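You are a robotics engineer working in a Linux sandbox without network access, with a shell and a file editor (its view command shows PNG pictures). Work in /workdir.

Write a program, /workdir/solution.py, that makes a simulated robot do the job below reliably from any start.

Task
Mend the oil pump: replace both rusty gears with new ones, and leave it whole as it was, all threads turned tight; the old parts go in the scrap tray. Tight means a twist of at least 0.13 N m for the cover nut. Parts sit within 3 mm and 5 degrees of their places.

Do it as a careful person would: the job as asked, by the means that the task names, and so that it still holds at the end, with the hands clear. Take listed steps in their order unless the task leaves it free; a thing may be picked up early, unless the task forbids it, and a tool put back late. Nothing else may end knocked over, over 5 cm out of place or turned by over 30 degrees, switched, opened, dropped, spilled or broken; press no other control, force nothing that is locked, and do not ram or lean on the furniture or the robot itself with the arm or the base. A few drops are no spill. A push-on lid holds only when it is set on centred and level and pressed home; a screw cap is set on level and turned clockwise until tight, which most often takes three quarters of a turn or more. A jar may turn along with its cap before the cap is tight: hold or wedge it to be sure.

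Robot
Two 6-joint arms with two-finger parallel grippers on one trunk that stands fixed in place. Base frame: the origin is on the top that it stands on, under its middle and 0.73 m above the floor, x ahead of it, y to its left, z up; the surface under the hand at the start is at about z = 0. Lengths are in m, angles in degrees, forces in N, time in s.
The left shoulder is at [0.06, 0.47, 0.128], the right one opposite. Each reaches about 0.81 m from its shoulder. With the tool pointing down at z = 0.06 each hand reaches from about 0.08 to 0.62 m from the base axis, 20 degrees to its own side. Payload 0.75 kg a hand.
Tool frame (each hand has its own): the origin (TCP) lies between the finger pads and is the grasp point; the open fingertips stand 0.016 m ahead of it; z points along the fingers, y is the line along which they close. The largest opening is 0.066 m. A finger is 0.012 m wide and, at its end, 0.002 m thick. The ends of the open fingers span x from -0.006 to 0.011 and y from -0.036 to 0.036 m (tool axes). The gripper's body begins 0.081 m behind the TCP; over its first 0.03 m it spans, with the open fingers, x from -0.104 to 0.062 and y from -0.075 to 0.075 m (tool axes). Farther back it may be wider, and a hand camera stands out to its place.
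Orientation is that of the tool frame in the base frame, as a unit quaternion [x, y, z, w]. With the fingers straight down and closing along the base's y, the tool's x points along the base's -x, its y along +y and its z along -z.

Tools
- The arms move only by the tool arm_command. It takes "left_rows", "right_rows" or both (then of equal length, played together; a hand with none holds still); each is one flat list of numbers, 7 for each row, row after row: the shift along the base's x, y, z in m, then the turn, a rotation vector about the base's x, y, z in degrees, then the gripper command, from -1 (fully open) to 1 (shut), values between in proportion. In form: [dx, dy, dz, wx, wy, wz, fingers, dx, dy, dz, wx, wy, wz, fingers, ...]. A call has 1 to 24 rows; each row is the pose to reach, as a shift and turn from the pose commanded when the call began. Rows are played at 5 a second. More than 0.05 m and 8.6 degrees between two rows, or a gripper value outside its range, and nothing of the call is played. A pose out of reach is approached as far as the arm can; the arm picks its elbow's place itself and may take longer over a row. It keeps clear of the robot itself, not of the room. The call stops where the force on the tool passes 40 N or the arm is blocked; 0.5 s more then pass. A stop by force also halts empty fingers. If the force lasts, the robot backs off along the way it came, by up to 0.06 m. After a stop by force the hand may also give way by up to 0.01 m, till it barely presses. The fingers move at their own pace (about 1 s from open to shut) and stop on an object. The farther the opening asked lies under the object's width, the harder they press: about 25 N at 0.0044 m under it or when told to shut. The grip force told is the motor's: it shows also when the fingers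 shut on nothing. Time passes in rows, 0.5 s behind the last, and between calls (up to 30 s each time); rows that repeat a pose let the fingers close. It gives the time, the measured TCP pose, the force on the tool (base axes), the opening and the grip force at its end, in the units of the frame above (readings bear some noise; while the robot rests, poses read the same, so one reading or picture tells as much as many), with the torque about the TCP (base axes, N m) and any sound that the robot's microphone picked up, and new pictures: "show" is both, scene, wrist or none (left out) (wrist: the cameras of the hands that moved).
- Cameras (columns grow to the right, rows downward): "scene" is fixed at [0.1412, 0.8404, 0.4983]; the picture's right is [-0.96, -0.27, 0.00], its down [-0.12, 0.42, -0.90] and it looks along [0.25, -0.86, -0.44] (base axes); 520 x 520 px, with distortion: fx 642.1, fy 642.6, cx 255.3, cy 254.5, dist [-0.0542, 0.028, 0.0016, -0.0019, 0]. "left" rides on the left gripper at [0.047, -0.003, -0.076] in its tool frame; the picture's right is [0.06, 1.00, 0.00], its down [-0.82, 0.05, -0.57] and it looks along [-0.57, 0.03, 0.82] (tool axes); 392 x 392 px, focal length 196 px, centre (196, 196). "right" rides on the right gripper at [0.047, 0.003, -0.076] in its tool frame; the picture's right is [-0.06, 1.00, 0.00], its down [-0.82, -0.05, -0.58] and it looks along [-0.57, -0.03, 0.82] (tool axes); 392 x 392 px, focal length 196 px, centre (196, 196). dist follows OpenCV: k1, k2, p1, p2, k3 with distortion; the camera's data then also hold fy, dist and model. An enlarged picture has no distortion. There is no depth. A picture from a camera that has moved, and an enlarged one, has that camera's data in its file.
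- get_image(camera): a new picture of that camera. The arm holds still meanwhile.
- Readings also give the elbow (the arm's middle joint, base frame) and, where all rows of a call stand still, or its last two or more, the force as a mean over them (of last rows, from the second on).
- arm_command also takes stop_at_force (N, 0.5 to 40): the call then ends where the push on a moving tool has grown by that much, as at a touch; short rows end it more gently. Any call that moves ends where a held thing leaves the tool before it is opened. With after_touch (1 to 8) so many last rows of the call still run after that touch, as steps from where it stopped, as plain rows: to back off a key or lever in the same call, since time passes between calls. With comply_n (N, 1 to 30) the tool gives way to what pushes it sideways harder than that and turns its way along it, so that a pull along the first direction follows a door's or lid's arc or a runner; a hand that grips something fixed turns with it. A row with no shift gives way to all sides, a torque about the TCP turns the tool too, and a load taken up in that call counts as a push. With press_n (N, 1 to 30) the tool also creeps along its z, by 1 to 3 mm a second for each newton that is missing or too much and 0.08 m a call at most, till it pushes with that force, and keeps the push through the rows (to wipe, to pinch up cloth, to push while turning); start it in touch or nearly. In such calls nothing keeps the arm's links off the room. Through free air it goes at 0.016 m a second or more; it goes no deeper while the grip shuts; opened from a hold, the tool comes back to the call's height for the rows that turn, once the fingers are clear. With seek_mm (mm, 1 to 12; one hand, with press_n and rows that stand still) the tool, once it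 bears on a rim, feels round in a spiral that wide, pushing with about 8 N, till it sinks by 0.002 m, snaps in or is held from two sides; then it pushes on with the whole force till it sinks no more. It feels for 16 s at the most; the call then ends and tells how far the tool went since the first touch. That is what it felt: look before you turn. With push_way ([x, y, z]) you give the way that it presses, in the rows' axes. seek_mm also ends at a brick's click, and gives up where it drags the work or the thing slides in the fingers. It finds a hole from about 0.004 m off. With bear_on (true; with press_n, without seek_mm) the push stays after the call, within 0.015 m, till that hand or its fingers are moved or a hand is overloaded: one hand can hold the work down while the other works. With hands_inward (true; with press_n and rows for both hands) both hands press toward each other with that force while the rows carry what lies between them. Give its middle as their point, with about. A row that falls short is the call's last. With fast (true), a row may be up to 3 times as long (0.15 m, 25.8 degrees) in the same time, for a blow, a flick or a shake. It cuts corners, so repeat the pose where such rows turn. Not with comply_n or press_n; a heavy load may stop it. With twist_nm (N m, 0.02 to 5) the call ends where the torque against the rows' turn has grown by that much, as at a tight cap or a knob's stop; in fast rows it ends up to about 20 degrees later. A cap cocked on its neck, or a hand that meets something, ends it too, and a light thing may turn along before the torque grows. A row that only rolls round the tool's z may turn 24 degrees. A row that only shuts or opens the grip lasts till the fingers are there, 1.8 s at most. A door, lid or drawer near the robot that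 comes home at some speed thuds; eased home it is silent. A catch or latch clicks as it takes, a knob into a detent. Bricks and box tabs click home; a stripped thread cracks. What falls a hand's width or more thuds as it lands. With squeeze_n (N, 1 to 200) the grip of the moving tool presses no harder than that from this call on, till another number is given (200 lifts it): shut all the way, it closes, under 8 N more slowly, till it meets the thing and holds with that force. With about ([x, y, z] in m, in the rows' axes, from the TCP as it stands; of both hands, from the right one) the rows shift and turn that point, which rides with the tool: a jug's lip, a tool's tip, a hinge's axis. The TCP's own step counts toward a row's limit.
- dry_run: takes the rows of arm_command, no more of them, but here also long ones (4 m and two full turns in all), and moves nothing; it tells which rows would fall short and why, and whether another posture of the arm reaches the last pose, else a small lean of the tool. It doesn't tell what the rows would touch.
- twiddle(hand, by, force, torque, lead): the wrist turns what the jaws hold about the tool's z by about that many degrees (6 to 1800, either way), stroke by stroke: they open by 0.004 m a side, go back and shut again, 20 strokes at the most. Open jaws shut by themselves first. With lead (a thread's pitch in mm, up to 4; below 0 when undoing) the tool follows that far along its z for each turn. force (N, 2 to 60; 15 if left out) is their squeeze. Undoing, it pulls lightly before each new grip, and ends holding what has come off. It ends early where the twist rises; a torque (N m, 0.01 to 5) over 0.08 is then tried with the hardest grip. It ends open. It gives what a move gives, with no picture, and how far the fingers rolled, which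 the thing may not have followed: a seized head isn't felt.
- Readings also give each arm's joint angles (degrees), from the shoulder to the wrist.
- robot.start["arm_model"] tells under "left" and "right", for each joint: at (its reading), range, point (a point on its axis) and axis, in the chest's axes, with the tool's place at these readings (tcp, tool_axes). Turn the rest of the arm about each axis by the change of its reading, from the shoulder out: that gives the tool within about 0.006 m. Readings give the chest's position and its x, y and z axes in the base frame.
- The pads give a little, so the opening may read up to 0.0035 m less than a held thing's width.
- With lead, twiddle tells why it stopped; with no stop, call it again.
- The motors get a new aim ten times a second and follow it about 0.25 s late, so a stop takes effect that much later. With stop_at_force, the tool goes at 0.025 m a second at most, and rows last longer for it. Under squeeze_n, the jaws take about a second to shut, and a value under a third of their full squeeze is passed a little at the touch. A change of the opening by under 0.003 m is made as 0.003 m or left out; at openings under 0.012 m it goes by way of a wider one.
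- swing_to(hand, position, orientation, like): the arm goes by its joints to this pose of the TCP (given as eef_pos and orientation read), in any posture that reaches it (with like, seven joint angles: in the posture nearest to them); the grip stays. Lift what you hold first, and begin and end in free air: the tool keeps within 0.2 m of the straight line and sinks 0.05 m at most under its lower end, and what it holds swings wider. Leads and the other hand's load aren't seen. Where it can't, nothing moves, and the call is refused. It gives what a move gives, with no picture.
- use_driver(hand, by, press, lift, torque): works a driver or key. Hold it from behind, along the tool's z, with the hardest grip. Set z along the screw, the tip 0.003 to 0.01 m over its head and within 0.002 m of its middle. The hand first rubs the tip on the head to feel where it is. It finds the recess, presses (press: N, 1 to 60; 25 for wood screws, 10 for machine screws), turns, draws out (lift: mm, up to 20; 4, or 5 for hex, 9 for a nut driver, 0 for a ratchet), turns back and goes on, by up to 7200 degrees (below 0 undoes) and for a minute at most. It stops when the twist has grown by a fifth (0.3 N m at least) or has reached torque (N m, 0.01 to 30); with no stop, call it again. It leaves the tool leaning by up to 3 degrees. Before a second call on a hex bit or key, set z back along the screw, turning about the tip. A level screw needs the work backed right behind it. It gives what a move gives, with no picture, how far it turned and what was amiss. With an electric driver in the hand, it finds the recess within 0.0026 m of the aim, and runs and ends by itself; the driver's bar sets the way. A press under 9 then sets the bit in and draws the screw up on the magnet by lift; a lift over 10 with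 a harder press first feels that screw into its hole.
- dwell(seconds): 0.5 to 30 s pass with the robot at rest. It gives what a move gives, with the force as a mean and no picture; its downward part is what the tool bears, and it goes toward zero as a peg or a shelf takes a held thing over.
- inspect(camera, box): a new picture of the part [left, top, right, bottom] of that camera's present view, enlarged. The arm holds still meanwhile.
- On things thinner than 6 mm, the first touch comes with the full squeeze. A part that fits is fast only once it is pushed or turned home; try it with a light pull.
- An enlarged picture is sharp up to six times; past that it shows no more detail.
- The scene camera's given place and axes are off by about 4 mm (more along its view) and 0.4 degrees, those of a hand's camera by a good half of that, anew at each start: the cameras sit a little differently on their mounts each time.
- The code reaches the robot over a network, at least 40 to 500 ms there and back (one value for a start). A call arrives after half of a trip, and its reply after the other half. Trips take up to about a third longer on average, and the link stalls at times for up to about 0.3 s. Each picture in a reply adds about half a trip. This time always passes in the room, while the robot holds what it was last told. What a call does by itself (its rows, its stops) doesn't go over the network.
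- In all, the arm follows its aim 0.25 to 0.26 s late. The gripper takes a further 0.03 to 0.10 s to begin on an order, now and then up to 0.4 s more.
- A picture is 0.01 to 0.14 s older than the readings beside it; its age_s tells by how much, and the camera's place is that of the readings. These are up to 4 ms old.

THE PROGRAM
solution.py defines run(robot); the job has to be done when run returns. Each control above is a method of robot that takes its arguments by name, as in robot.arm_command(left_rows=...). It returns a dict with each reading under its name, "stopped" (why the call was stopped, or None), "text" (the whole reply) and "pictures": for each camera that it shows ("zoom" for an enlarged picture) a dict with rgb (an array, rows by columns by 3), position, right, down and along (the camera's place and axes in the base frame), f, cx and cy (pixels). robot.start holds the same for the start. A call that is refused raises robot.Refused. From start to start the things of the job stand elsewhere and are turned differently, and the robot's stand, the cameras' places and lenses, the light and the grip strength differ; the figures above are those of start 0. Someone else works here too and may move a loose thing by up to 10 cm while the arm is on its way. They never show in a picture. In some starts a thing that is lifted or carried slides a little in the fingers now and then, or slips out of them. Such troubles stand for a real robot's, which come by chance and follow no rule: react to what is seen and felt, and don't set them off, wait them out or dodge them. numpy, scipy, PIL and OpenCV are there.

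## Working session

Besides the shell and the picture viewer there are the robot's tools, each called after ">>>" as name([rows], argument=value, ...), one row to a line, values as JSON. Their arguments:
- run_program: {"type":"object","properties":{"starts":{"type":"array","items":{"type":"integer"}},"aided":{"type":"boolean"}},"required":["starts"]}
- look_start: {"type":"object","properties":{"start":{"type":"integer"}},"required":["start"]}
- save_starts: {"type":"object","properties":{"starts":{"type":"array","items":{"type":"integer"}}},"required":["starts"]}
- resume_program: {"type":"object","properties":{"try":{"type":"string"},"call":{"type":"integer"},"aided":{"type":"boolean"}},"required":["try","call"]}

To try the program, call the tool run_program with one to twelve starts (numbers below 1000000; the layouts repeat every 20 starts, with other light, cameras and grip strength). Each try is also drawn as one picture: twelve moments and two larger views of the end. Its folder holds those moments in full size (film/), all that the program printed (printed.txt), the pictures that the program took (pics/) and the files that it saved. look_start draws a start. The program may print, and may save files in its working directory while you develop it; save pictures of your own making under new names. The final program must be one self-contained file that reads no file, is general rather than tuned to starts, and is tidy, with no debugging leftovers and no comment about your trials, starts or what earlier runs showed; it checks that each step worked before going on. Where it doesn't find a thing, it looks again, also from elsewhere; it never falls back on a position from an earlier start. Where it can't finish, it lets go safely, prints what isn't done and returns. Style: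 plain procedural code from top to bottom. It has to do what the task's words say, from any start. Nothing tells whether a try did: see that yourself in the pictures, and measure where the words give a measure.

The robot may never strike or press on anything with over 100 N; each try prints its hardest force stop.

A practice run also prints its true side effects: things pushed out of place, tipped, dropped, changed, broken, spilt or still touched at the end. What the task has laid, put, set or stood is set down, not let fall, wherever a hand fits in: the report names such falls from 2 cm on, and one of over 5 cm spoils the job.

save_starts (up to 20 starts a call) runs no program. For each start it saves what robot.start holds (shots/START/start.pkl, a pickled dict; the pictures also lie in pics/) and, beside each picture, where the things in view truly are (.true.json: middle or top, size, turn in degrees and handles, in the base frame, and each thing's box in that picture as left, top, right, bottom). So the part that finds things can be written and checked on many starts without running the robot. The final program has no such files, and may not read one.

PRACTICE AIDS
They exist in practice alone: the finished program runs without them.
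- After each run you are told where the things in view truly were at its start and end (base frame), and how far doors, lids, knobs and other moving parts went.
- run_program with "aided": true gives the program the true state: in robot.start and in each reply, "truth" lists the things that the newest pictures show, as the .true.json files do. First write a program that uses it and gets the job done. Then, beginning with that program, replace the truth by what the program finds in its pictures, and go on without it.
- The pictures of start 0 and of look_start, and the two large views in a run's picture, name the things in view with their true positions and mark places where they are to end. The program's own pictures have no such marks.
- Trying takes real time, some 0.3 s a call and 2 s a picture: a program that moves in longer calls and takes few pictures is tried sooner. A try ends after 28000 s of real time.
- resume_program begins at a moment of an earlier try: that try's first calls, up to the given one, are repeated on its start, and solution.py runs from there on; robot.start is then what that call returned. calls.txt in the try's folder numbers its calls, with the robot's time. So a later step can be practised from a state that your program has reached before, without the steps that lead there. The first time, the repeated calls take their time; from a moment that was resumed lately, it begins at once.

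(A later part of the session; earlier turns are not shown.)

```bash
cd /workdir && cat src/80_work.py
```

```text
# ---------------------------------------------------------------- finding things

NOWHERE = flat(0, 0, -1)


def add_thing(shop, kind, pose, rusty=False):
    thing = SimpleNamespace(kind=kind, pose=pose, doubt=STANDING, rusty=rusty, tries=[])
    shop.things.append(thing)
    return thing


def places_taken(shop, thing):
    return [other.pose for other in shop.things if other.kind is thing.kind and other is not thing]


def has_its_colour(arm, thing):
    if thing.kind is GEAR:
        return looks_rusty(look_at(arm, thing, 0.004), thing) == thing.rusty
    return not (thing.kind is NUT and fallen(thing)) or brass_share(look_at(arm, thing, 0.004), thing) > 0.75


def can_be_there(shop, thing):
    """Whether a thing's pose keeps it out of the table, the pump's walls, tall things and its twin."""
    corners, floor = apply(thing.pose, thing.kind.corners), 0
    if room(corners.mean(0), PUMP_SOLIDS[:1]) < 0.003:
        floor = GEAR_SEAT if thing.kind is GEAR and not fallen(thing) else BODY_TOP
    return (corners[:, 2].min() > floor - 0.009 and on_map(shop.tall, corners).min() < 0.02
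            and all(apart(thing.pose, other) > 0.015 for other in places_taken(shop, thing)))


def confirm(shop, arm, thing, pose):
    """Whether a closer picture shows the thing near a pose, and not its twin or a drawing of it."""
    before, thing.pose = thing.pose, pose
    found = recognise(shop, arm, thing, 0.008, LOOSE) and can_be_there(shop, thing) and has_its_colour(arm, thing)
    thing.pose = raised(thing.pose, max(0, -lowest(thing.kind, thing.pose))) if found else before
    return found


def pick_out(shop, arm, view, thing, last):
    """Find a thing anywhere on the table in a picture, or in a closer one on top of others near its last place."""
    kind, taken, solids = thing.kind, places_taken(shop, thing), PUMP_SOLIDS + solids_of(shop, [thing])
    view = likely_parts(view, thing)
    sightings = [sighting for poses in stances(kind) for sighting in detect(view, kind, poses, taken, solids)]
    if kind is not TRAY and apart(view.pose, last) < 0.14:
        top = 0.085 if norm(last[:2, 3]) < 0.12 else 0.03
        view = likely_parts(look_at(arm, thing, min(80 * kind.step, 0.14), flat(*last[:2, 3], top / 2)), thing)
        for poses in tumbled(kind, top):
            sightings += detect(view, kind, poses, taken, solids, last[:2, 3], 0.04, 4)
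    sightings.sort(key=lambda sighting: -sighting[0])
    return any(confirm(shop, arm, thing, pose) for _, pose in sightings[:10])


def hunt(shop, thing):
    """Look for a thing from place after place, beginning where it was last known to be."""
    kind, last = thing.kind, thing.pose
    arms = [shop.busy] if shop.busy.load else shop.arms
    thing.pose = last if kind is TRAY else NOWHERE
    points = apply(footing(shop.busy), lattice([0.24, 0.44, 0], 0.04) + (0.25, 0, 0))
    points = points[np.argsort(norm(points[:, :2] - last[:2, 3], axis=1) + 0.15 * (points[:, 0] * last[0, 3] < 0))]
    points = np.vstack([last[:3, 3] * [1, 1, 0], points[on_map(shop.tall, points) < 0]])
    for distance in (kind.seen_from, 0.8 * kind.seen_from):
        unseen = np.ones(len(points), bool)
        for index, point in enumerate(points):
            height = kind.height + 0.04 * (norm(point) < 0.08)
            arm = unseen[index] and go_and_see(shop, point + (0, 0, height), distance, arms)
            if not arm:
                continue
            view = look(arm, WHOLE if kind is TRAY else AHEAD)
            if pick_out(shop, arm, view, thing, last):
                turns = round(wrapped(yaw_of(last) - yaw_of(thing.pose)) / kind.period)
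                thing.pose = thing.pose @ flat(0, 0, 0, turns * kind.period)
                return
            corners = apply(inv(view.pose), points[:, None] + kind.corners[::3])
            shown = (sample(view.clear, project(view, corners)) * (corners[..., 2] < 0.15 + 1.3 * distance)).all(1)
            unseen &= ~shown | hidden(points + (0, 0, 0.01), view.pose[:3, 3], PUMP_SOLIDS)
    raise Stuck(f"the {kind.name} is nowhere to be seen")


def find_pump(shop, arm):
    """Make the pump's frame the one that everything is reckoned in."""
    for x, y in ((0.24, -0.12), (0.24, -0.24), (0.24, 0.0), (0.16, -0.12), (0.32, -0.12)):
        move(arm, hand_down((x, y, 0.28), 90))
        view = look(arm, WHOLE)
        poses = [flat(0, 0, 0, yaw) for yaw in range(-135, -44, 6)]
        score, pose = search(view, closed_pump_edges, poses, (0.24, 0), 0.16, 0.004, 1.5)[0]
        arm.base = inv(pose)
        view.pose = tool_pose(arm) @ arm.mount
        if score > 0.44 and sight_pump(shop, arm, view):
            return
        arm.base = np.eye(4)
    raise Stuck("the pump is nowhere to be seen")


def survey(shop):
    """Get to know both arms on the pump, map the table and find the tray and the new gears."""
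    left, right = shop.arms
    stand_by(shop, left)
    find_pump(shop, right)
    left.base = footing(right)
    bare, gears, trays = np.zeros(CELLS.shape[:2], bool), [], []
    for arm, side in ((right, -1), (left, 1)):
        if not any(go_and_see(shop, (0, 0, BODY_TOP), distance, [arm]) and sight_pump(shop, arm, look(arm))
                   for distance in (0.13, 0.17, 0.1)):
            raise Stuck(f"the {arm.name} hand does not see the pump")
        for y, z in ((0.03, 0.22), (0.13, 0.28), (0.25, 0.28), (0.38, 0.28)):
            travel(shop, arm, footing(arm) @ hand_down((0.24, side * y, z), -90 * side))
            view = look(arm, WHOLE)
            sight_pump(shop, arm, view)
            trays += detect(view, TRAY, upright(TRAY), []) if arm is left else []
            for box in (UPPER_LEFT, UPPER_RIGHT):
                view = look(arm, box)
                bare |= bare_table(view)
                gears += detect(view, GEAR, upright(GEAR), [gear.pose for gear in shop.old_gears])
    bare = cv2.morphologyEx(bare.astype(np.uint8), cv2.MORPH_CLOSE, np.ones((3, 3), np.uint8)) > 0
    shop.clutter = depth_into(~bare)
    shop.tall = depth_into(~bare & (depth_into(shop.clutter > 0.085) > -0.12))
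    first_of(shop, shop.tray, trays)
    for gear in shop.new_gears:
        first_of(shop, gear, gears)


def first_of(shop, thing, sightings):
    """Take a thing to be at the best sighting that is not yet taken, or else hunt for it."""
    fresh = [(quality, pose) for quality, pose in sightings
             if all(apart(pose, other) > 0.03 for other in places_taken(shop, thing))]
    if fresh:
        thing.pose = levelled(max(fresh, key=lambda sighting: sighting[0])[1])
    else:
        thing.doubt = LOOSE
        hunt(shop, thing)


# ---------------------------------------------------------------- handling parts

def close_on(arm, thing, hold):
    """Shut the fingers on a thing that stands between them."""
    kind = thing.kind
    if not any(settle(arm, thing.pose @ inv(hold), kind.pad, within, within) for within in (0.0012, 0.002, 0.003)):
        raise Lost(f"the fingers do not get to the {kind.name}")
    set_fingers(arm, 0)
    if not -0.002 < arm.width - kind.width < (0.004 if fallen(thing) else 0.002):
        raise Lost(f"the fingers missed the {kind.name}")


def take_hold(shop, thing, places):
    """Look at a thing from above and from close by, and grip it so that it can go to one of places(arm)."""
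    arm, hold = choose_grip(shop, thing, places)
    thing.tries.append(thing.pose @ inv(hold))
    open_to(arm, thing.kind.opening)
    travel(shop, arm, cruising(raised(thing.pose @ inv(hold), 0.02)))
    if on_pump(thing.pose):
        sight_pump(shop, arm, look(arm))
    if not recognise(shop, arm, thing, 0.016):
        raise Lost(f"the {thing.kind.name} is not in its place")
    above = hovering(thing.kind, thing.pose, hold)
    if cramp(shop, arm, raised(above, 0.004), arm.width, thing) == np.inf:
        raise Lost(f"the {thing.kind.name} has to be taken another way")
    move(arm, above, speed=0.03)
    if not recognise(shop, arm, thing, 0.005):
        raise Lost(f"the {thing.kind.name} is not between the fingers")
    close_on(arm, thing, hold)
    thing.tries.clear()
    return arm


def lift(arm, thing):
    """Draw a gripped thing straight up, clear of the pump, and see how it sits in the hand."""
    here = tool_pose(arm)
    arm.load, arm.hold = thing, inv(here) @ thing.pose
    arm.hold[1, 3] -= apply(arm.hold, apply(inv(arm.hold), thing.kind.pad) * (0, 0, 1))[1]
    goal = cruising(here, thing, arm.hold)
    move(arm, goal, speed=0.05 if on_pump(thing.pose) else 0.1)
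    if goal[2, 3] - tool_pose(arm)[2, 3] > 0.012 or not measure_hold(arm):
        lower(arm, here)
        raise Lost(f"the {thing.kind.name} does not come up as it should")


def let_go(arm, kind):
    """Open the fingers on a thing that rests on something, and draw them away."""
    arm.load = None
    rest(arm)
    set_fingers(arm, max(arm.width, kind.opening))
    move(arm, cruising(raised(tool_pose(arm), 0.02)), speed=0.1)


def set_down(shop, arm, places):
    """Stand the load on the table or in the tray, at the easiest of some places."""
    thing = arm.load
    cost, place = choose_place(shop, arm, thing, arm.hold, places)
    if cost == np.inf:
        raise Stuck(f"the {thing.kind.name} cannot be set down")
    travel(shop, arm, raised(place @ inv(arm.hold), 0.02))
    measure_hold(arm)
    move(arm, raised(place @ inv(arm.hold), 0.006), speed=0.06)
    lower(arm, place @ inv(arm.hold))
    let_go(arm, thing.kind)
    if tilt_of(place) > 90:
        raise Lost(f"the {thing.kind.name} is only half turned over")
    thing.pose, thing.doubt = flat(*thing.pose[:2, 3], lowest(thing.kind, place), yaw_of(thing.pose)), STANDING
    if not recognise(shop, arm, thing, 0.01):
        shop.clutter = np.maximum(shop.clutter, 0.015 - norm(CELLS - place[:3, 3], axis=2), dtype=np.float32)
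        raise Lost(f"the {thing.kind.name} did not stay where it was set down")


def fit_in(shop, arm, places, entry, push):
    """Bring the load home on the pump and let it go; it meets its guides at entry above its place."""
    thing, kind = arm.load, arm.load.kind
    cost, place = choose_place(shop, arm, thing, arm.hold, places)
    shifts = np.vstack([np.zeros((3, 2)), ngon(0, 0, kind.play, 4), ngon(0, 0, 2 * kind.play, 5)])
    if cost < np.inf:
        asides = [(-0.02, 0.05, 0), (-0.02, -0.05, 0)] if kind is COVER else []
        peeks = [cruising(place @ inv(arm.hold) @ frame(aside), thing, arm.hold) for aside in [*asides, (0, 0, 0)]]
        travel(shop, arm, min(peeks, key=lambda pose: strain(arm, pose) + cramp(shop, arm, pose, arm.width, thing) > 6))
        measure_hold(arm)
        sight_pump(shop, arm, look(arm))
        fly(shop, arm, cruising(place @ inv(arm.hold), thing, arm.hold))
    for shift in shifts if cost < np.inf else ():
        move(arm, raised(place @ inv(arm.hold), entry + 0.004), speed=0.06)
        measure_hold(arm)
        sight_pump(shop, arm, look(arm))
        goal = nudged(place, (*shift, 0)) @ inv(arm.hold)
        if slant_of(goal) > 35:
            break
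        poised = tool_pose(arm, reach(arm, raised(goal, entry), arm.joints) - 0.4 * SHOULDER)
        settle(arm, poised, arm.hold[:3, 3], 0.6 * kind.play, 0.0017)
        height = lower(arm, goal, push)
        if 0.002 < height < entry - 0.0015:
            wiggle(arm)
            height = lower(arm, goal, push)
        if height < 0.0025:
            let_go(arm, kind)
            thing.pose, thing.doubt = place, STANDING
            return place
        move(arm, raised(tool_pose(arm), entry + 0.003 - height), speed=0.05)
    set_down(shop, arm, free_places(shop, arm, thing))
    raise Lost(f"the {kind.name} does not go into its place as it is held")


def is_home(shop, arm, thing, place, within):
    """Whether a thing is seen to sit level in its place, from where the hand is or else from higher up."""
    for distance in (0, 0.06):
        thing.pose = place
        if distance:
            go_and_see(shop, (*place[:2, 3], STUD_TOP), distance, [arm])
        sight_pump(shop, arm, look(arm))
        if (recognise(shop, arm, thing, 0.008, LOOSE)
                and norm(thing.pose[:3, 3] - place[:3, 3]) < within and tilt_of(thing.pose) < 4):
            thing.pose = flat(*place[:3, 3], yaw_of(thing.pose))
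            return True
    return False


# ---------------------------------------------------------------- screwing

def stroke(arm, nut, angle, **options):
    """Turn a gripped nut, anticlockwise for angles above zero, and keep track of it."""
    before = wrist(arm)
    reply = roll(arm, arm.command, angle, **options)
    turned = before - wrist(arm)
    nut.pose = nut.pose @ flat(0, 0, turned / 360 * PITCH, turned)
    nut.pose[2, 3] = np.clip(nut.pose[2, 3], COVER_TOP, NUT_FREE)
    if abs(arm.width - NUT.width) > 0.002:
        raise Lost("the fingers slipped off the nut")
    return reply


def regrip(shop, arm, nut, way):
    """Open, wind the wrist back for a long stroke that way, and take the nut by its flats again."""
    open_to(arm, NUT.opening)
    back = 60 * max(0, (WRIST_ROOM + 10 - way * wrist(arm)) // 60)
    if roll(arm, aim(arm, arm.joints), -way * back)["stopped"] or not recognise(shop, arm, nut, 0.006, ON_STUD):
        raise Lost("the nut is not between the fingers")
    nut.pose = flat(np.sign(nut.pose[0, 3]) * STUD_X, 0, nut.pose[2, 3], yaw_of(nut.pose))
    close_on(arm, nut, min(NUT.holds[0], key=lambda hold: norm(gap(nut.pose @ inv(hold), tool_pose(arm)))))


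def unscrew(shop, arm, nut):
    """Turn a gripped nut off its stud, till a light pull lifts it."""
    stroke(arm, nut, 16, step=4)
    for _ in range(16):
        angle = max(0, wrist(arm) + WRIST_ROOM)
        stroke(arm, nut, angle, rise=np.clip(NUT_FREE - nut.pose[2, 3], 0, angle / 360 * PITCH))
        if nut.pose[2, 3] > NUT_FREE - 0.0003:
            here = tool_pose(arm)
            move(arm, raised(here, 0.007), speed=0.03, least=np.inf)
            if tool_pose(arm)[2, 3] - here[2, 3] > 0.004:
                nut.pose = tool_pose(arm) @ inv(here) @ nut.pose
                return
        regrip(shop, arm, nut, 1)
    raise Stuck("a cover nut does not come off")


def twist_on(arm, reply):
    return reply[arm.name + "_moment"][2]


def screw_down(shop, arm, nut):
    """Run a gripped nut down its stud, slowly at the end, and turn it tight."""
    to_go, drags = (nut.pose[2, 3] - COVER_TOP) / PITCH * 360, [0.04]
    for _ in range(20):
        if nut.pose[2, 3] > NUT_FREE - 0.0008:
            lower(arm, tool_pose(arm))
        angle = max(0, WRIST_ROOM - wrist(arm))
        if to_go > 340:
            angle = min(angle, to_go - 240)
            reply = stroke(arm, nut, -angle, twist_nm=0.2, rise=-angle / 360 * PITCH)
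        else:
            reply = stroke(arm, nut, -angle, step=5, twist_nm=0.1)
        to_go -= angle
        if not reply["stopped"]:
            drags.append(abs(twist_on(arm, reply)))
        elif tighten(arm, nut, max(0.04, np.median(drags))):
            return
        regrip(shop, arm, nut, -1)
    raise Stuck("a cover nut does not get tight")


def tighten(arm, nut, drag):
    """Turn in small steps till the twist, less the wrist's drag, is well past TIGHT or the fingers give."""
    width, twists = arm.width, [0, 0]
    while (min(twists[-2:]) < 1.3 * TIGHT and len(twists) < 16
           and arm.width < width + 0.00035 and wrist(arm) < WRIST_ROOM + 20):
        twists.append(twist_on(arm, stroke(arm, nut, -2)) - drag)
    return sorted(twists)[-2] > 1.15 * TIGHT


# ---------------------------------------------------------------- the steps of the job

def put_aside(shop, thing):
    """Take a part off the pump, or from wherever it lies, and stand it on the bare table."""
    arm = take_hold(shop, thing, lambda arm: free_places(shop, arm, thing))
    if on_stud(thing):
        unscrew(shop, arm, thing)
    lift(arm, thing)
    set_down(shop, arm, free_places(shop, arm, thing))


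def pick_up(shop, thing, places):
    """Lift a thing that is to go to one of the places; one that has fallen over is stood up first."""
    if fallen(thing):
        put_aside(shop, thing)
    arm = take_hold(shop, thing, lambda arm: places)
    lift(arm, thing)
    return arm


def in_tray(shop, gear):
    middle = apply(inv(shop.tray.pose) @ gear.pose, (0, 0, GEAR_HEIGHT / 2))
    return (np.abs(middle) < (0.078, 0.053, TRAY_HEIGHT)).all()


def tray_places(shop, gear):
    others = solids_of(shop, [gear, shop.tray])
    spots = [shop.tray.pose @ flat(side * x, y, TRAY_FLOOR)
             for x in (0.03, 0.05) for side in (1, -1) for y in (0.012, -0.012)]
    roomy = [spot for spot in spots if room(raised(spot, 0.02)[None, :3, 3], others)[0] > 0.028]
    return [spot @ flat(0, 0, 0, yaw) for spot in roomy[:4] for yaw in range(0, 360, 45)]


def find_tray(shop, arm):
    """Measure the tray anew; if it has been moved, what is in it has gone along."""
    before = shop.tray.pose
    if not recognise(shop, arm, shop.tray, 0.02):
        hunt(shop, shop.tray)
    turn = wrapped(yaw_of(shop.tray.pose) - yaw_of(before), TRAY.period)
    shop.tray.pose = flat(*shop.tray.pose[:2, 3], 0, yaw_of(before) + turn)
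    for gear in shop.scrapped:
        gear.pose = shop.tray.pose @ inv(before) @ gear.pose


def scrap(shop, gear):
    """Stand a rusty gear in the scrap tray."""
    if not in_tray(shop, gear):
        arm = pick_up(shop, gear, tray_places(shop, gear))
        cost, place = choose_place(shop, arm, gear, arm.hold, tray_places(shop, gear))
        if cost < np.inf:
            travel(shop, arm, raised(place @ inv(arm.hold), CRUISE + 0.02))
        find_tray(shop, arm)
        set_down(shop, arm, tray_places(shop, gear))
    find_tray(shop, shop.busy)
    if not in_tray(shop, gear):
        raise Lost("the rusty gear is not in the tray")
    shop.scrapped.append(gear)


def fit_gear(shop, gear, seat):
    places = [seat @ flat(0, 0, 0, yaw) for yaw in range(0, 360, GEAR.period)]
    arm = pick_up(shop, gear, places)
    place = fit_in(shop, arm, places, BODY_TOP - GEAR_SEAT - 0.014, 0.011)
    if not is_home(shop, arm, gear, place, 0.0025):
        raise Lost("the new gear is not seated")


def fit_cover(shop, cover):
    place = flat(0, 0, BODY_TOP)
    arm = pick_up(shop, cover, [place])
    fit_in(shop, arm, [place], STUD_TOP - BODY_TOP, 0.011)
    if not is_home(shop, arm, cover, place, 0.002):
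        raise Lost("the cover is not seated")


def fit_nut(shop, nut, x):
    """Set a nut on the stud at x and screw it tight."""
    places = [flat(x, 0, NUT_FREE, yaw) for yaw in range(0, 360, 30)]
    if not on_stud(nut):
        fit_in(shop, pick_up(shop, nut, places), places, STUD_TOP - NUT_FREE, 0.006)
    arm = take_hold(shop, nut, lambda arm: places)
    screw_down(shop, arm, nut)
    let_go(arm, NUT)
    if not is_home(shop, arm, nut, flat(x, 0, COVER_TOP, yaw_of(nut.pose)), 0.002):
        put_aside(shop, nut)
        raise Lost("the nut did not go down to the cover")


def attempt(shop, step, thing, *arguments):
    """Do a step with a part; when the part gets lost, find it and begin the step again."""
    for _ in range(10):
        first = thing.pose
        try:
            return step(shop, thing, *arguments)
        except Lost as trouble:
            print(f"Trying again: {trouble}.")
            let_go(shop.busy, thing.kind)
            thing.doubt = LOOSE
            near = [pose for pose in (thing.pose, first) if apart(pose, tool_pose(shop.busy)) < 0.06]
            if not any(confirm(shop, shop.busy, thing, pose) for pose in near):
                hunt(shop, thing)
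    raise Stuck(f"every try with the {thing.kind.name} has failed")


def open_shop(robot):
    """The arms and all the things of the job, as far as they are known before looking."""
    arms = [make_arm(robot, name) for name in ("left", "right")]
    nowhere = np.full(CELLS.shape[:2], -1, np.float32)
    shop = SimpleNamespace(arms=arms, busy=arms[1], things=[], scrapped=[], clutter=nowhere, tall=nowhere)
    for arm in arms:
        arm.lens = view_of(robot.start["pictures"][arm.name])
        if not calibrate_mount(arm, arm.lens):
            calibrate_mount(arm, look(arm, WHOLE))
    shop.seats = [flat(-BORE_X, 0, GEAR_SEAT), flat(BORE_X, 0, GEAR_SEAT, 18)]
    shop.cover = add_thing(shop, COVER, flat(0, 0, BODY_TOP))
    shop.nuts = [add_thing(shop, NUT, flat(x, 0, COVER_TOP)) for x in (-STUD_X, STUD_X)]
    shop.old_gears = [add_thing(shop, GEAR, seat, rusty=True) for seat in shop.seats]
    shop.new_gears = [add_thing(shop, GEAR, NOWHERE) for _ in shop.seats]
    shop.tray = add_thing(shop, TRAY, NOWHERE)
    return shop


def give_up(shop):
    """Set down what is held, open the hand and take it away."""
    arm = shop.busy
    with suppress(Stuck, Lost, arm.robot.Refused):
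        if arm.load:
            move(arm, cruising(tool_pose(arm), arm.load, arm.hold), speed=0.05)
            set_down(shop, arm, free_places(shop, arm, arm.load))
    with suppress(Stuck, Lost, arm.robot.Refused):
        if arm.load:
            lower(arm, raised(tool_pose(arm), -lowest(arm.load.kind, arm.load.pose)))
    with suppress(Stuck, arm.robot.Refused):
        let_go(arm, arm.load.kind if arm.load else NUT)


def run(robot):
    shop = open_shop(robot)
    steps = [*[("take off a cover nut", put_aside, nut) for nut in shop.nuts],
             ("take off the cover", put_aside, shop.cover),
             *[("scrap a rusty gear", scrap, gear) for gear in shop.old_gears],
             *[("fit a new gear", fit_gear, gear, seat) for gear, seat in zip(shop.new_gears, shop.seats)],
             ("put the cover back", fit_cover, shop.cover),
             *[("tighten a cover nut", fit_nut, nut, x) for nut, x in zip(shop.nuts[::-1], (STUD_X, -STUD_X))]]
    try:
        survey(shop)
        while steps:
            attempt(shop, *steps[0][1:])
            steps.pop(0)
        stand_by(shop, shop.busy)
        print("The pump is mended.")
    except (Stuck, robot.Refused) as trouble:
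        print(f"Stopped: {trouble}. Not done: {'; '.join(step[0] for step in steps) or 'nothing'}.")
        give_up(shop)
```

```bash
cd /workdir && dev/final.sh && cmp solution.py old/clean9.py && echo same
```

```text
unused ['run']
long []
1710 lines
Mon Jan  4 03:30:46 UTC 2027
same
```

>>> run_program(starts=[160,161,163,164,165,166,167,168,169,170,171,173])

```text
start 160: the program ran to its end; ended at 1018 s after 592 calls; force stops 0; side effects: none; picture: runs/026_start160/film.png
truly, at the start (base frame, m): bright gear middle [0.249, -0.365, 0.027], turned -69.0 degrees; bright gear middle [0.396, -0.014, 0.027], turned -167.0 degrees; pump cover middle [0.284, 0.031, 0.059], turned -100.0 degrees; cover nut middle [0.293, 0.079, 0.072], turned -100.0 degrees; cover nut middle [0.275, -0.017, 0.072], turned -100.0 degrees; rusty gear middle [0.287, 0.046, 0.039], turned -100.0 degrees; rusty gear middle [0.281, 0.016, 0.039], turned -82.0 degrees; w scrap top [0.353, 0.293, 0.004], turned -100.0 degrees; gear board middle [0.258, -0.218, 0.01], turned -100.0 degrees; leaflet middle [0.555, 0.039, 0.133], turned -101.0 degrees; scrap tray middle [0.353, 0.293, 0.018], turned -100.0 degrees
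truly, at the end (base frame, m): pump cover middle [0.284, 0.031, 0.059], turned -101.0 degrees; cover nut middle [0.293, 0.079, 0.072], turned -107.0 degrees; cover nut middle [0.275, -0.017, 0.072], turned -179.0 degrees; rusty gear middle [0.357, 0.263, 0.031], turned -100.0 degrees; rusty gear middle [0.367, 0.322, 0.031], turned -56.0 degrees; w scrap top [0.353, 0.293, 0.004], turned -100.0 degrees; scrap tray middle [0.353, 0.293, 0.018], turned -100.0 degrees; gear board middle [0.258, -0.218, 0.01], turned -100.0 degrees
Trying again: the cover slipped out of the fingers.
The pump is mended.

start 161: the program ran to its end; ended at 665 s after 326 calls; force stops 0; side effects: none; picture: runs/026_start161/film.png
truly, at the start (base frame, m): bright gear middle [0.421, -0.295, 0.027], turned 32.0 degrees; bright gear middle [0.238, -0.122, 0.027], turned 173.0 degrees; pump cover middle [0.221, 0.013, 0.059], turned -87.0 degrees; cover nut middle [0.219, 0.062, 0.072], turned -87.0 degrees; cover nut middle [0.224, -0.036, 0.072], turned -87.0 degrees; rusty gear middle [0.22, 0.028, 0.039], turned -87.0 degrees; rusty gear middle [0.222, -0.002, 0.039], turned -69.0 degrees; w scrap top [0.228, 0.284, 0.004], turned -87.0 degrees; leaflet middle [0.465, 0.149, 0.133], turned -79.0 degrees; gear board middle [0.253, -0.236, 0.01], turned -87.0 degrees; scrap tray middle [0.228, 0.284, 0.018], turned -87.0 degrees
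truly, at the end (base frame, m): bright gear middle [0.421, -0.295, 0.027], turned 32.0 degrees; bright gear middle [0.223, 0.027, 0.058], turned 165.0 degrees; pump cover middle [0.128, -0.181, 0.007], turned -87.0 degrees; cover nut middle [0.129, 0.013, 0.006], turned -87.0 degrees; cover nut middle [0.123, -0.057, 0.006], turned -147.0 degrees; rusty gear middle [0.241, 0.261, 0.031], turned -87.0 degrees; rusty gear middle [0.237, 0.317, 0.031], turned -87.0 degrees; w scrap top [0.228, 0.284, 0.004], turned -87.0 degrees; gear board middle [0.253, -0.236, 0.01], turned -87.0 degrees; leaflet middle [0.465, 0.149, 0.133], turned -79.0 degrees; scrap tray middle [0.228, 0.284, 0.018], turned -87.0 degrees
Trying again: the gear slipped out of the fingers.
Trying again: no hand can get at the gear.
Trying again: no hand can get at the gear.
Trying again: no hand can get at the gear.
Trying again: no hand can get at the gear.
Stopped: the left arm cannot reach a place where it is needed. Not done: fit a new gear; fit a new gear; put the cover back; tighten a cover nut; tighten a cover nut.

start 163: the program ran to its end; ended at 951 s after 580 calls; force stops 0; side effects: none; picture: runs/026_start163/film.png
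truly, at the start (base frame, m): bright gear middle [0.226, -0.163, 0.027], turned -169.0 degrees; bright gear middle [0.173, -0.262, 0.027], turned -69.0 degrees; pump cover middle [0.274, -0.036, 0.059], turned -98.0 degrees; cover nut middle [0.281, 0.013, 0.072], turned -98.0 degrees; cover nut middle [0.267, -0.084, 0.072], turned -98.0 degrees; rusty gear middle [0.276, -0.02, 0.039], turned -98.0 degrees; rusty gear middle [0.272, -0.051, 0.039], turned -80.0 degrees; w scrap top [0.331, 0.229, 0.004], turned -98.0 degrees; leaflet middle [0.511, -0.043, 0.133], turned -89.0 degrees; scrap tray middle [0.331, 0.229, 0.018], turned -98.0 degrees; gear board middle [0.259, -0.286, 0.01], turned -98.0 degrees
truly, at the end (base frame, m): pump cover middle [0.274, -0.036, 0.059], turned -98.0 degrees; cover nut middle [0.281, 0.013, 0.072], turned -103.0 degrees; cover nut middle [0.267, -0.084, 0.072], turned -104.0 degrees; rusty gear middle [0.311, 0.204, 0.031], turned -53.0 degrees; rusty gear middle [0.348, 0.262, 0.031], turned -53.0 degrees; w scrap top [0.331, 0.229, 0.004], turned -98.0 degrees; gear board middle [0.259, -0.286, 0.01], turned -98.0 degrees; scrap tray middle [0.331, 0.229, 0.018], turned -98.0 degrees
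The pump is mended.

start 164: the program ran to its end; ended at 866 s after 557 calls; force stops 0; side effects: none; picture: runs/026_start164/film.png
truly, at the start (base frame, m): bright gear middle [0.113, -0.098, 0.027], turned -50.0 degrees; bright gear middle [0.297, -0.187, 0.027], turned -170.0 degrees; pump cover middle [0.271, -0.061, 0.059], turned -82.0 degrees; cover nut middle [0.264, -0.013, 0.072], turned -82.0 degrees; cover nut middle [0.278, -0.11, 0.072], turned -82.0 degrees; rusty gear middle [0.269, -0.046, 0.039], turned -82.0 degrees; rusty gear middle [0.273, -0.076, 0.039], turned -64.0 degrees; w scrap top [0.253, 0.209, 0.004], turned -82.0 degrees; gear board middle [0.326, -0.306, 0.01], turned -82.0 degrees; leaflet middle [0.572, -0.121, 0.133], turned -83.0 degrees; scrap tray middle [0.253, 0.209, 0.018], turned -82.0 degrees
truly, at the end (base frame, m): bright gear middle [0.269, -0.046, 0.039], turned -153.0 degrees; pump cover middle [0.272, -0.061, 0.059], turned -82.0 degrees; cover nut middle [0.264, -0.013, 0.072], turned -84.0 degrees; cover nut middle [0.278, -0.11, 0.072], turned -87.0 degrees; rusty gear middle [0.271, 0.182, 0.031], turned -84.0 degrees; rusty gear middle [0.26, 0.238, 0.031], turned -29.0 degrees; w scrap top [0.253, 0.209, 0.004], turned -82.0 degrees; gear board middle [0.326, -0.306, 0.01], turned -82.0 degrees; scrap tray middle [0.253, 0.209, 0.018], turned -82.0 degrees
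The pump is mended.

start 165: the program ran to its end; ended at 1007 s after 595 calls; force stops 0; side effects: none; picture: runs/026_start165/film.png
truly, at the start (base frame, m): bright gear middle [0.268, 0.075, 0.027], turned -73.0 degrees; bright gear middle [0.179, -0.101, 0.027], turned -146.0 degrees; pump cover middle [0.298, -0.063, 0.059], turned -91.0 degrees; cover nut middle [0.299, -0.014, 0.072], turned -91.0 degrees; cover nut middle [0.298, -0.112, 0.072], turned -91.0 degrees; rusty gear middle [0.298, -0.048, 0.039], turned -91.0 degrees; rusty gear middle [0.298, -0.079, 0.039], turned -73.0 degrees; w scrap top [0.321, 0.206, 0.004], turned -91.0 degrees; gear board middle [0.316, -0.314, 0.01], turned -91.0 degrees; leaflet middle [0.543, -0.066, 0.133], turned -104.0 degrees; scrap tray middle [0.321, 0.206, 0.018], turned -91.0 degrees
truly, at the end (base frame, m): bright gear middle [0.298, -0.079, 0.039], turned -74.0 degrees; bright gear middle [0.298, -0.048, 0.039], turned -161.0 degrees; pump cover middle [0.298, -0.063, 0.059], turned -91.0 degrees; cover nut middle [0.299, -0.014, 0.072], turned -112.0 degrees; cover nut middle [0.298, -0.112, 0.072], turned -97.0 degrees; rusty gear middle [0.33, 0.178, 0.031], turned -46.0 degrees; rusty gear middle [0.333, 0.237, 0.031], turned -46.0 degrees; w scrap top [0.321, 0.206, 0.004], turned -91.0 degrees; gear board middle [0.316, -0.314, 0.01], turned -91.0 degrees; scrap tray middle [0.321, 0.206, 0.018], turned -91.0 degrees
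The pump is mended.

start 166: the program ran to its end; ended at 904 s after 532 calls; force stops 0; side effects: none; picture: runs/026_start166/film.png
truly, at the start (base frame, m): bright gear middle [0.035, -0.332, 0.027], turned 18.0 degrees; bright gear middle [0.11, -0.205, 0.027], turned 106.0 degrees; pump cover middle [0.201, -0.109, 0.059], turned -98.0 degrees; cover nut middle [0.208, -0.06, 0.072], turned -98.0 degrees; cover nut middle [0.195, -0.157, 0.072], turned -98.0 degrees; rusty gear middle [0.203, -0.094, 0.039], turned -98.0 degrees; rusty gear middle [0.199, -0.124, 0.039], turned -80.0 degrees; w scrap top [0.257, 0.156, 0.004], turned -98.0 degrees; gear board middle [0.188, -0.359, 0.01], turned -98.0 degrees; leaflet middle [0.512, -0.049, 0.133], turned -96.0 degrees; scrap tray middle [0.257, 0.156, 0.018], turned -98.0 degrees
truly, at the end (base frame, m): bright gear middle [0.199, -0.124, 0.039], turned 28.0 degrees; bright gear middle [0.204, -0.094, 0.039], turned 84.0 degrees; pump cover middle [0.202, -0.109, 0.059], turned -98.0 degrees; cover nut middle [0.208, -0.06, 0.072], turned -118.0 degrees; cover nut middle [0.195, -0.157, 0.072], turned -105.0 degrees; rusty gear middle [0.284, 0.095, 0.021], turned 24.0 degrees; rusty gear middle [0.274, 0.183, 0.031], turned -52.0 degrees; w scrap top [0.258, 0.156, 0.004], turned -98.0 degrees; gear board middle [0.188, -0.359, 0.01], turned -98.0 degrees; scrap tray middle [0.258, 0.156, 0.018], turned -98.0 degrees
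Trying again: the gear did not stay where it was set down.
The pump is mended.

start 167: the program ran to its end; ended at 936 s after 587 calls; force stops 0; side effects: none; picture: runs/026_start167/film.png
truly, at the start (base frame, m): bright gear middle [0.435, -0.172, 0.027], turned -80.0 degrees; bright gear middle [0.261, -0.362, 0.027], turned 76.0 degrees; pump cover middle [0.227, -0.002, 0.059], turned -81.0 degrees; cover nut middle [0.219, 0.046, 0.072], turned -81.0 degrees; cover nut middle [0.235, -0.051, 0.072], turned -81.0 degrees; rusty gear middle [0.23, -0.017, 0.039], turned -63.0 degrees; w scrap top [0.204, 0.267, 0.004], turned -81.0 degrees; leaflet middle [0.49, 0.153, 0.133], turned -96.0 degrees; gear board middle [0.287, -0.246, 0.01], turned -81.0 degrees; scrap tray middle [0.204, 0.267, 0.018], turned -81.0 degrees
truly, at the end (base frame, m): bright gear middle [0.225, 0.013, 0.039], turned -8.0 degrees; pump cover middle [0.227, -0.003, 0.059], turned -81.0 degrees; cover nut middle [0.219, 0.046, 0.072], turned -101.0 degrees; cover nut middle [0.235, -0.051, 0.072], turned -102.0 degrees; rusty gear middle [0.222, 0.243, 0.031], turned -81.0 degrees; rusty gear middle [0.21, 0.299, 0.031], turned -36.0 degrees; w scrap top [0.204, 0.267, 0.004], turned -81.0 degrees; gear board middle [0.287, -0.246, 0.01], turned -81.0 degrees; scrap tray middle [0.204, 0.267, 0.018], turned -81.0 degrees; leaflet middle [0.49, 0.153, 0.133], turned -96.0 degrees
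Trying again: the gear is not in its place.
The pump is mended.

start 168: the program ran to its end; ended at 885 s after 556 calls; force stops 0; side effects: none; picture: runs/026_start168/film.png
truly, at the start (base frame, m): bright gear middle [0.23, -0.162, 0.027], turned 143.0 degrees; bright gear middle [0.034, -0.145, 0.027], turned 112.0 degrees; pump cover middle [0.162, -0.04, 0.059], turned -79.0 degrees; cover nut middle [0.153, 0.008, 0.072], turned -79.0 degrees; cover nut middle [0.172, -0.088, 0.072], turned -79.0 degrees; w scrap top [0.129, 0.229, 0.004], turned -79.0 degrees; leaflet middle [0.413, -0.042, 0.133], turned -92.0 degrees; gear board middle [0.231, -0.281, 0.01], turned -79.0 degrees; scrap tray middle [0.129, 0.229, 0.018], turned -79.0 degrees
truly, at the end (base frame, m): bright gear middle [0.16, -0.025, 0.039], turned 138.0 degrees; pump cover middle [0.163, -0.04, 0.059], turned -79.0 degrees; cover nut middle [0.153, 0.008, 0.072], turned 170.0 degrees; cover nut middle [0.172, -0.088, 0.072], turned -84.0 degrees; rusty gear middle [0.148, 0.206, 0.031], turned -79.0 degrees; rusty gear middle [0.137, 0.262, 0.031], turned -33.0 degrees; w scrap top [0.129, 0.229, 0.004], turned -79.0 degrees; gear board middle [0.231, -0.281, 0.01], turned -79.0 degrees; scrap tray middle [0.129, 0.229, 0.018], turned -79.0 degrees
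The pump is mended.

start 169: the program ran to its end; ended at 984 s after 577 calls; force stops 0; side effects: none; picture: runs/026_start169/film.png
truly, at the start (base frame, m): bright gear middle [0.221, -0.072, 0.027], turned -10.0 degrees; bright gear middle [0.055, -0.302, 0.027], turned -167.0 degrees; pump cover middle [0.254, 0.025, 0.059], turned -104.0 degrees; cover nut middle [0.266, 0.073, 0.072], turned -104.0 degrees; cover nut middle [0.242, -0.022, 0.072], turned -104.0 degrees; rusty gear middle [0.258, 0.04, 0.039], turned -104.0 degrees; rusty gear middle [0.25, 0.011, 0.039], turned -86.0 degrees; w scrap top [0.338, 0.283, 0.004], turned -104.0 degrees; gear board middle [0.213, -0.222, 0.01], turned -104.0 degrees; scrap tray middle [0.338, 0.283, 0.018], turned -104.0 degrees; leaflet middle [0.532, -0.097, 0.133], turned -118.0 degrees
truly, at the end (base frame, m): bright gear middle [0.258, 0.04, 0.039], turned 4.0 degrees; pump cover middle [0.254, 0.025, 0.059], turned -104.0 degrees; cover nut middle [0.266, 0.073, 0.072], turned -124.0 degrees; cover nut middle [0.242, -0.022, 0.072], turned -122.0 degrees; rusty gear middle [0.34, 0.253, 0.031], turned -59.0 degrees; rusty gear middle [0.355, 0.312, 0.031], turned -59.0 degrees; w scrap top [0.338, 0.283, 0.004], turned -104.0 degrees; scrap tray middle [0.338, 0.283, 0.018], turned -104.0 degrees; gear board middle [0.213, -0.222, 0.01], turned -104.0 degrees
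The pump is mended.

start 170: the program ran to its end; ended at 1512 s after 661 calls; force stops 0; side effects: none; picture: runs/026_start170/film.png
truly, at the start (base frame, m): bright gear middle [0.142, -0.356, 0.027], turned -48.0 degrees; bright gear middle [0.183, -0.204, 0.027], turned -119.0 degrees; pump cover middle [0.209, -0.062, 0.059], turned -89.0 degrees; cover nut middle [0.208, -0.013, 0.072], turned -89.0 degrees; cover nut middle [0.21, -0.111, 0.072], turned -89.0 degrees; rusty gear middle [0.209, -0.047, 0.039], turned -89.0 degrees; rusty gear middle [0.21, -0.078, 0.039], turned -71.0 degrees; w scrap top [0.222, 0.208, 0.004], turned -89.0 degrees; gear board middle [0.236, -0.312, 0.01], turned -89.0 degrees; leaflet middle [0.476, -0.164, 0.133], turned -103.0 degrees; scrap tray middle [0.222, 0.208, 0.018], turned -89.0 degrees
truly, at the end (base frame, m): bright gear middle [0.209, -0.047, 0.039], turned -123.0 degrees; pump cover middle [0.209, -0.063, 0.059], turned -88.0 degrees; cover nut middle [0.208, -0.013, 0.072], turned -93.0 degrees; cover nut middle [0.21, -0.111, 0.072], turned -95.0 degrees; rusty gear middle [0.234, 0.182, 0.031], turned -90.0 degrees; rusty gear middle [0.232, 0.233, 0.031], turned -41.0 degrees; w scrap top [0.222, 0.208, 0.004], turned -89.0 degrees; gear board middle [0.236, -0.312, 0.01], turned -89.0 degrees; scrap tray middle [0.222, 0.208, 0.018], turned -89.0 degrees; leaflet middle [0.476, -0.164, 0.133], turned -103.0 degrees
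Trying again: the gear is not in its place.
Trying again: no hand can get at the gear.
The pump is mended.

start 171: the program ran to its end; ended at 989 s after 541 calls; force stops 0; side effects: none; picture: runs/026_start171/film.png
truly, at the start (base frame, m): bright gear middle [0.221, -0.242, 0.027], turned -145.0 degrees; bright gear middle [0.337, -0.302, 0.027], turned 148.0 degrees; pump cover middle [0.159, -0.027, 0.059], turned -99.0 degrees; cover nut middle [0.166, 0.022, 0.072], turned -99.0 degrees; cover nut middle [0.151, -0.075, 0.072], turned -99.0 degrees; rusty gear middle [0.161, -0.012, 0.039], turned -99.0 degrees; rusty gear middle [0.156, -0.042, 0.039], turned -81.0 degrees; w scrap top [0.219, 0.237, 0.004], turned -99.0 degrees; leaflet middle [0.436, 0.0, 0.133], turned -112.0 degrees; scrap tray middle [0.219, 0.237, 0.018], turned -99.0 degrees; gear board middle [0.141, -0.277, 0.01], turned -99.0 degrees
truly, at the end (base frame, m): bright gear middle [0.161, -0.011, 0.039], turned -170.0 degrees; bright gear middle [0.156, -0.042, 0.039], turned -117.0 degrees; pump cover middle [0.159, -0.026, 0.059], turned -99.0 degrees; cover nut middle [0.166, 0.022, 0.072], turned -121.0 degrees; cover nut middle [0.151, -0.075, 0.072], turned -167.0 degrees; rusty gear middle [0.226, 0.21, 0.031], turned -99.0 degrees; rusty gear middle [0.237, 0.269, 0.031], turned -54.0 degrees; w scrap top [0.219, 0.237, 0.004], turned -99.0 degrees; gear board middle [0.141, -0.277, 0.01], turned -99.0 degrees; scrap tray middle [0.219, 0.237, 0.018], turned -99.0 degrees
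The pump is mended.

start 173: the program ran to its end; ended at 1177 s after 599 calls; force stops 0; side effects: none; picture: runs/026_start173/film.png
truly, at the start (base frame, m): bright gear middle [0.218, -0.062, 0.027], turned -122.0 degrees; bright gear middle [0.121, -0.26, 0.027], turned 32.0 degrees; pump cover middle [0.248, 0.075, 0.059], turned -94.0 degrees; cover nut middle [0.252, 0.124, 0.072], turned -94.0 degrees; cover nut middle [0.244, 0.027, 0.072], turned -94.0 degrees; rusty gear middle [0.249, 0.091, 0.039], turned -94.0 degrees; rusty gear middle [0.247, 0.06, 0.039], turned -76.0 degrees; w scrap top [0.289, 0.343, 0.004], turned -94.0 degrees; leaflet middle [0.532, -0.068, 0.133], turned -103.0 degrees; gear board middle [0.249, -0.175, 0.01], turned -94.0 degrees; scrap tray middle [0.289, 0.343, 0.018], turned -94.0 degrees
truly, at the end (base frame, m): pump cover middle [0.248, 0.075, 0.059], turned -94.0 degrees; cover nut middle [0.252, 0.124, 0.072], turned -100.0 degrees; cover nut middle [0.244, 0.027, 0.072], turned -119.0 degrees; rusty gear middle [0.297, 0.313, 0.031], turned -49.0 degrees; rusty gear middle [0.293, 0.376, 0.031], turned -49.0 degrees; w scrap top [0.289, 0.343, 0.004], turned -94.0 degrees; scrap tray middle [0.289, 0.343, 0.018], turned -94.0 degrees; gear board middle [0.249, -0.175, 0.01], turned -94.0 degrees
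Trying again: the gear slipped out of the fingers.
Trying again: the gear slipped out of the fingers.
The pump is mended.
```

```bash
cd /workdir; cat dev/sheet.py; tail -70 runs/026_start161/calls.txt | cut -c1-200; ls runs/026_start161/pics | wc -l
```

```text
import cv2,glob,sys,numpy as np
d='/workdir/runs/'+sys.argv[1]; a,b=float(sys.argv[2]),float(sys.argv[3]); out=sys.argv[4] if len(sys.argv)>4 else 'a'
fs=sorted(glob.glob(d+'/pics/*zoom.png'),key=lambda f:int(f.split('/')[-1].split('_')[0]))
calls=[l.split() for l in open(d+'/calls.txt') if 'inspect' in l]
ims=[]
for f,c in zip(fs,calls):
    if a<float(c[1])<b:
        im=cv2.resize(cv2.imread(f),(150,150),interpolation=cv2.INTER_AREA); cv2.putText(im,c[0]+' %ds'%float(c[1]),(2,14),0,.45,(0,255,255),1); ims.append(im)
n=10; ims+=[ims[0]*0]*(-len(ims)%n)
cv2.imwrite('/workdir/tmp/%s.png'%out,np.vstack([np.hstack(ims[k:k+n]) for k in range(0,len(ims),n)])); print(len(fs),len(calls),len(ims))
257 414.8 s inspect
258 418.2 s arm_command
259 422.0 s arm_command
260 423.8 s arm_command
261 427.4 s arm_command
262 427.5 s inspect
263 430.6 s arm_command
264 430.7 s inspect
265 432.1 s arm_command
266 433.2 s arm_command
267 434.4 s arm_command
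268 435.4 s arm_command
269 437.7 s arm_command
270 437.8 s inspect
271 440.1 s arm_command
272 441.7 s dwell
273 442.4 s arm_command
274 443.4 s arm_command
275 445.0 s arm_command
276 445.0 s inspect
277 447.2 s arm_command
278 447.2 s inspect
279 461.4 s inspect
280 491.5 s inspect
281 491.6 s inspect
282 491.8 s inspect
283 492.0 s inspect
284 492.2 s inspect
285 492.5 s inspect
286 494.3 s arm_command
287 494.4 s inspect
288 509.1 s inspect
289 539.2 s inspect
290 539.4 s inspect
291 539.5 s inspect
292 539.7 s inspect
293 539.9 s inspect
294 540.1 s inspect
295 541.4 s arm_command
296 542.2 s arm_command
297 543.7 s arm_command
298 547.5 s arm_command
299 551.5 s arm_command
300 551.6 s inspect
301 569.6 s inspect
302 599.7 s inspect
303 600.0 s inspect
304 600.2 s inspect
305 600.4 s inspect
306 600.6 s inspect
307 600.8 s inspect
308 602.9 s arm_command
309 603.0 s inspect
310 623.3 s inspect
311 653.4 s inspect
312 653.6 s inspect
313 654.9 s arm_command
314 655.7 s arm_command
315 657.3 s arm_command
316 657.5 s inspect
317 657.7 s inspect
318 659.0 s arm_command
319 659.8 s arm_command
320 661.4 s arm_command
321 661.4 s inspect
322 661.6 s inspect
323 662.9 s arm_command
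324 663.7 s arm_command
325 664.4 s arm_command
326 665.2 s arm_command
228
```

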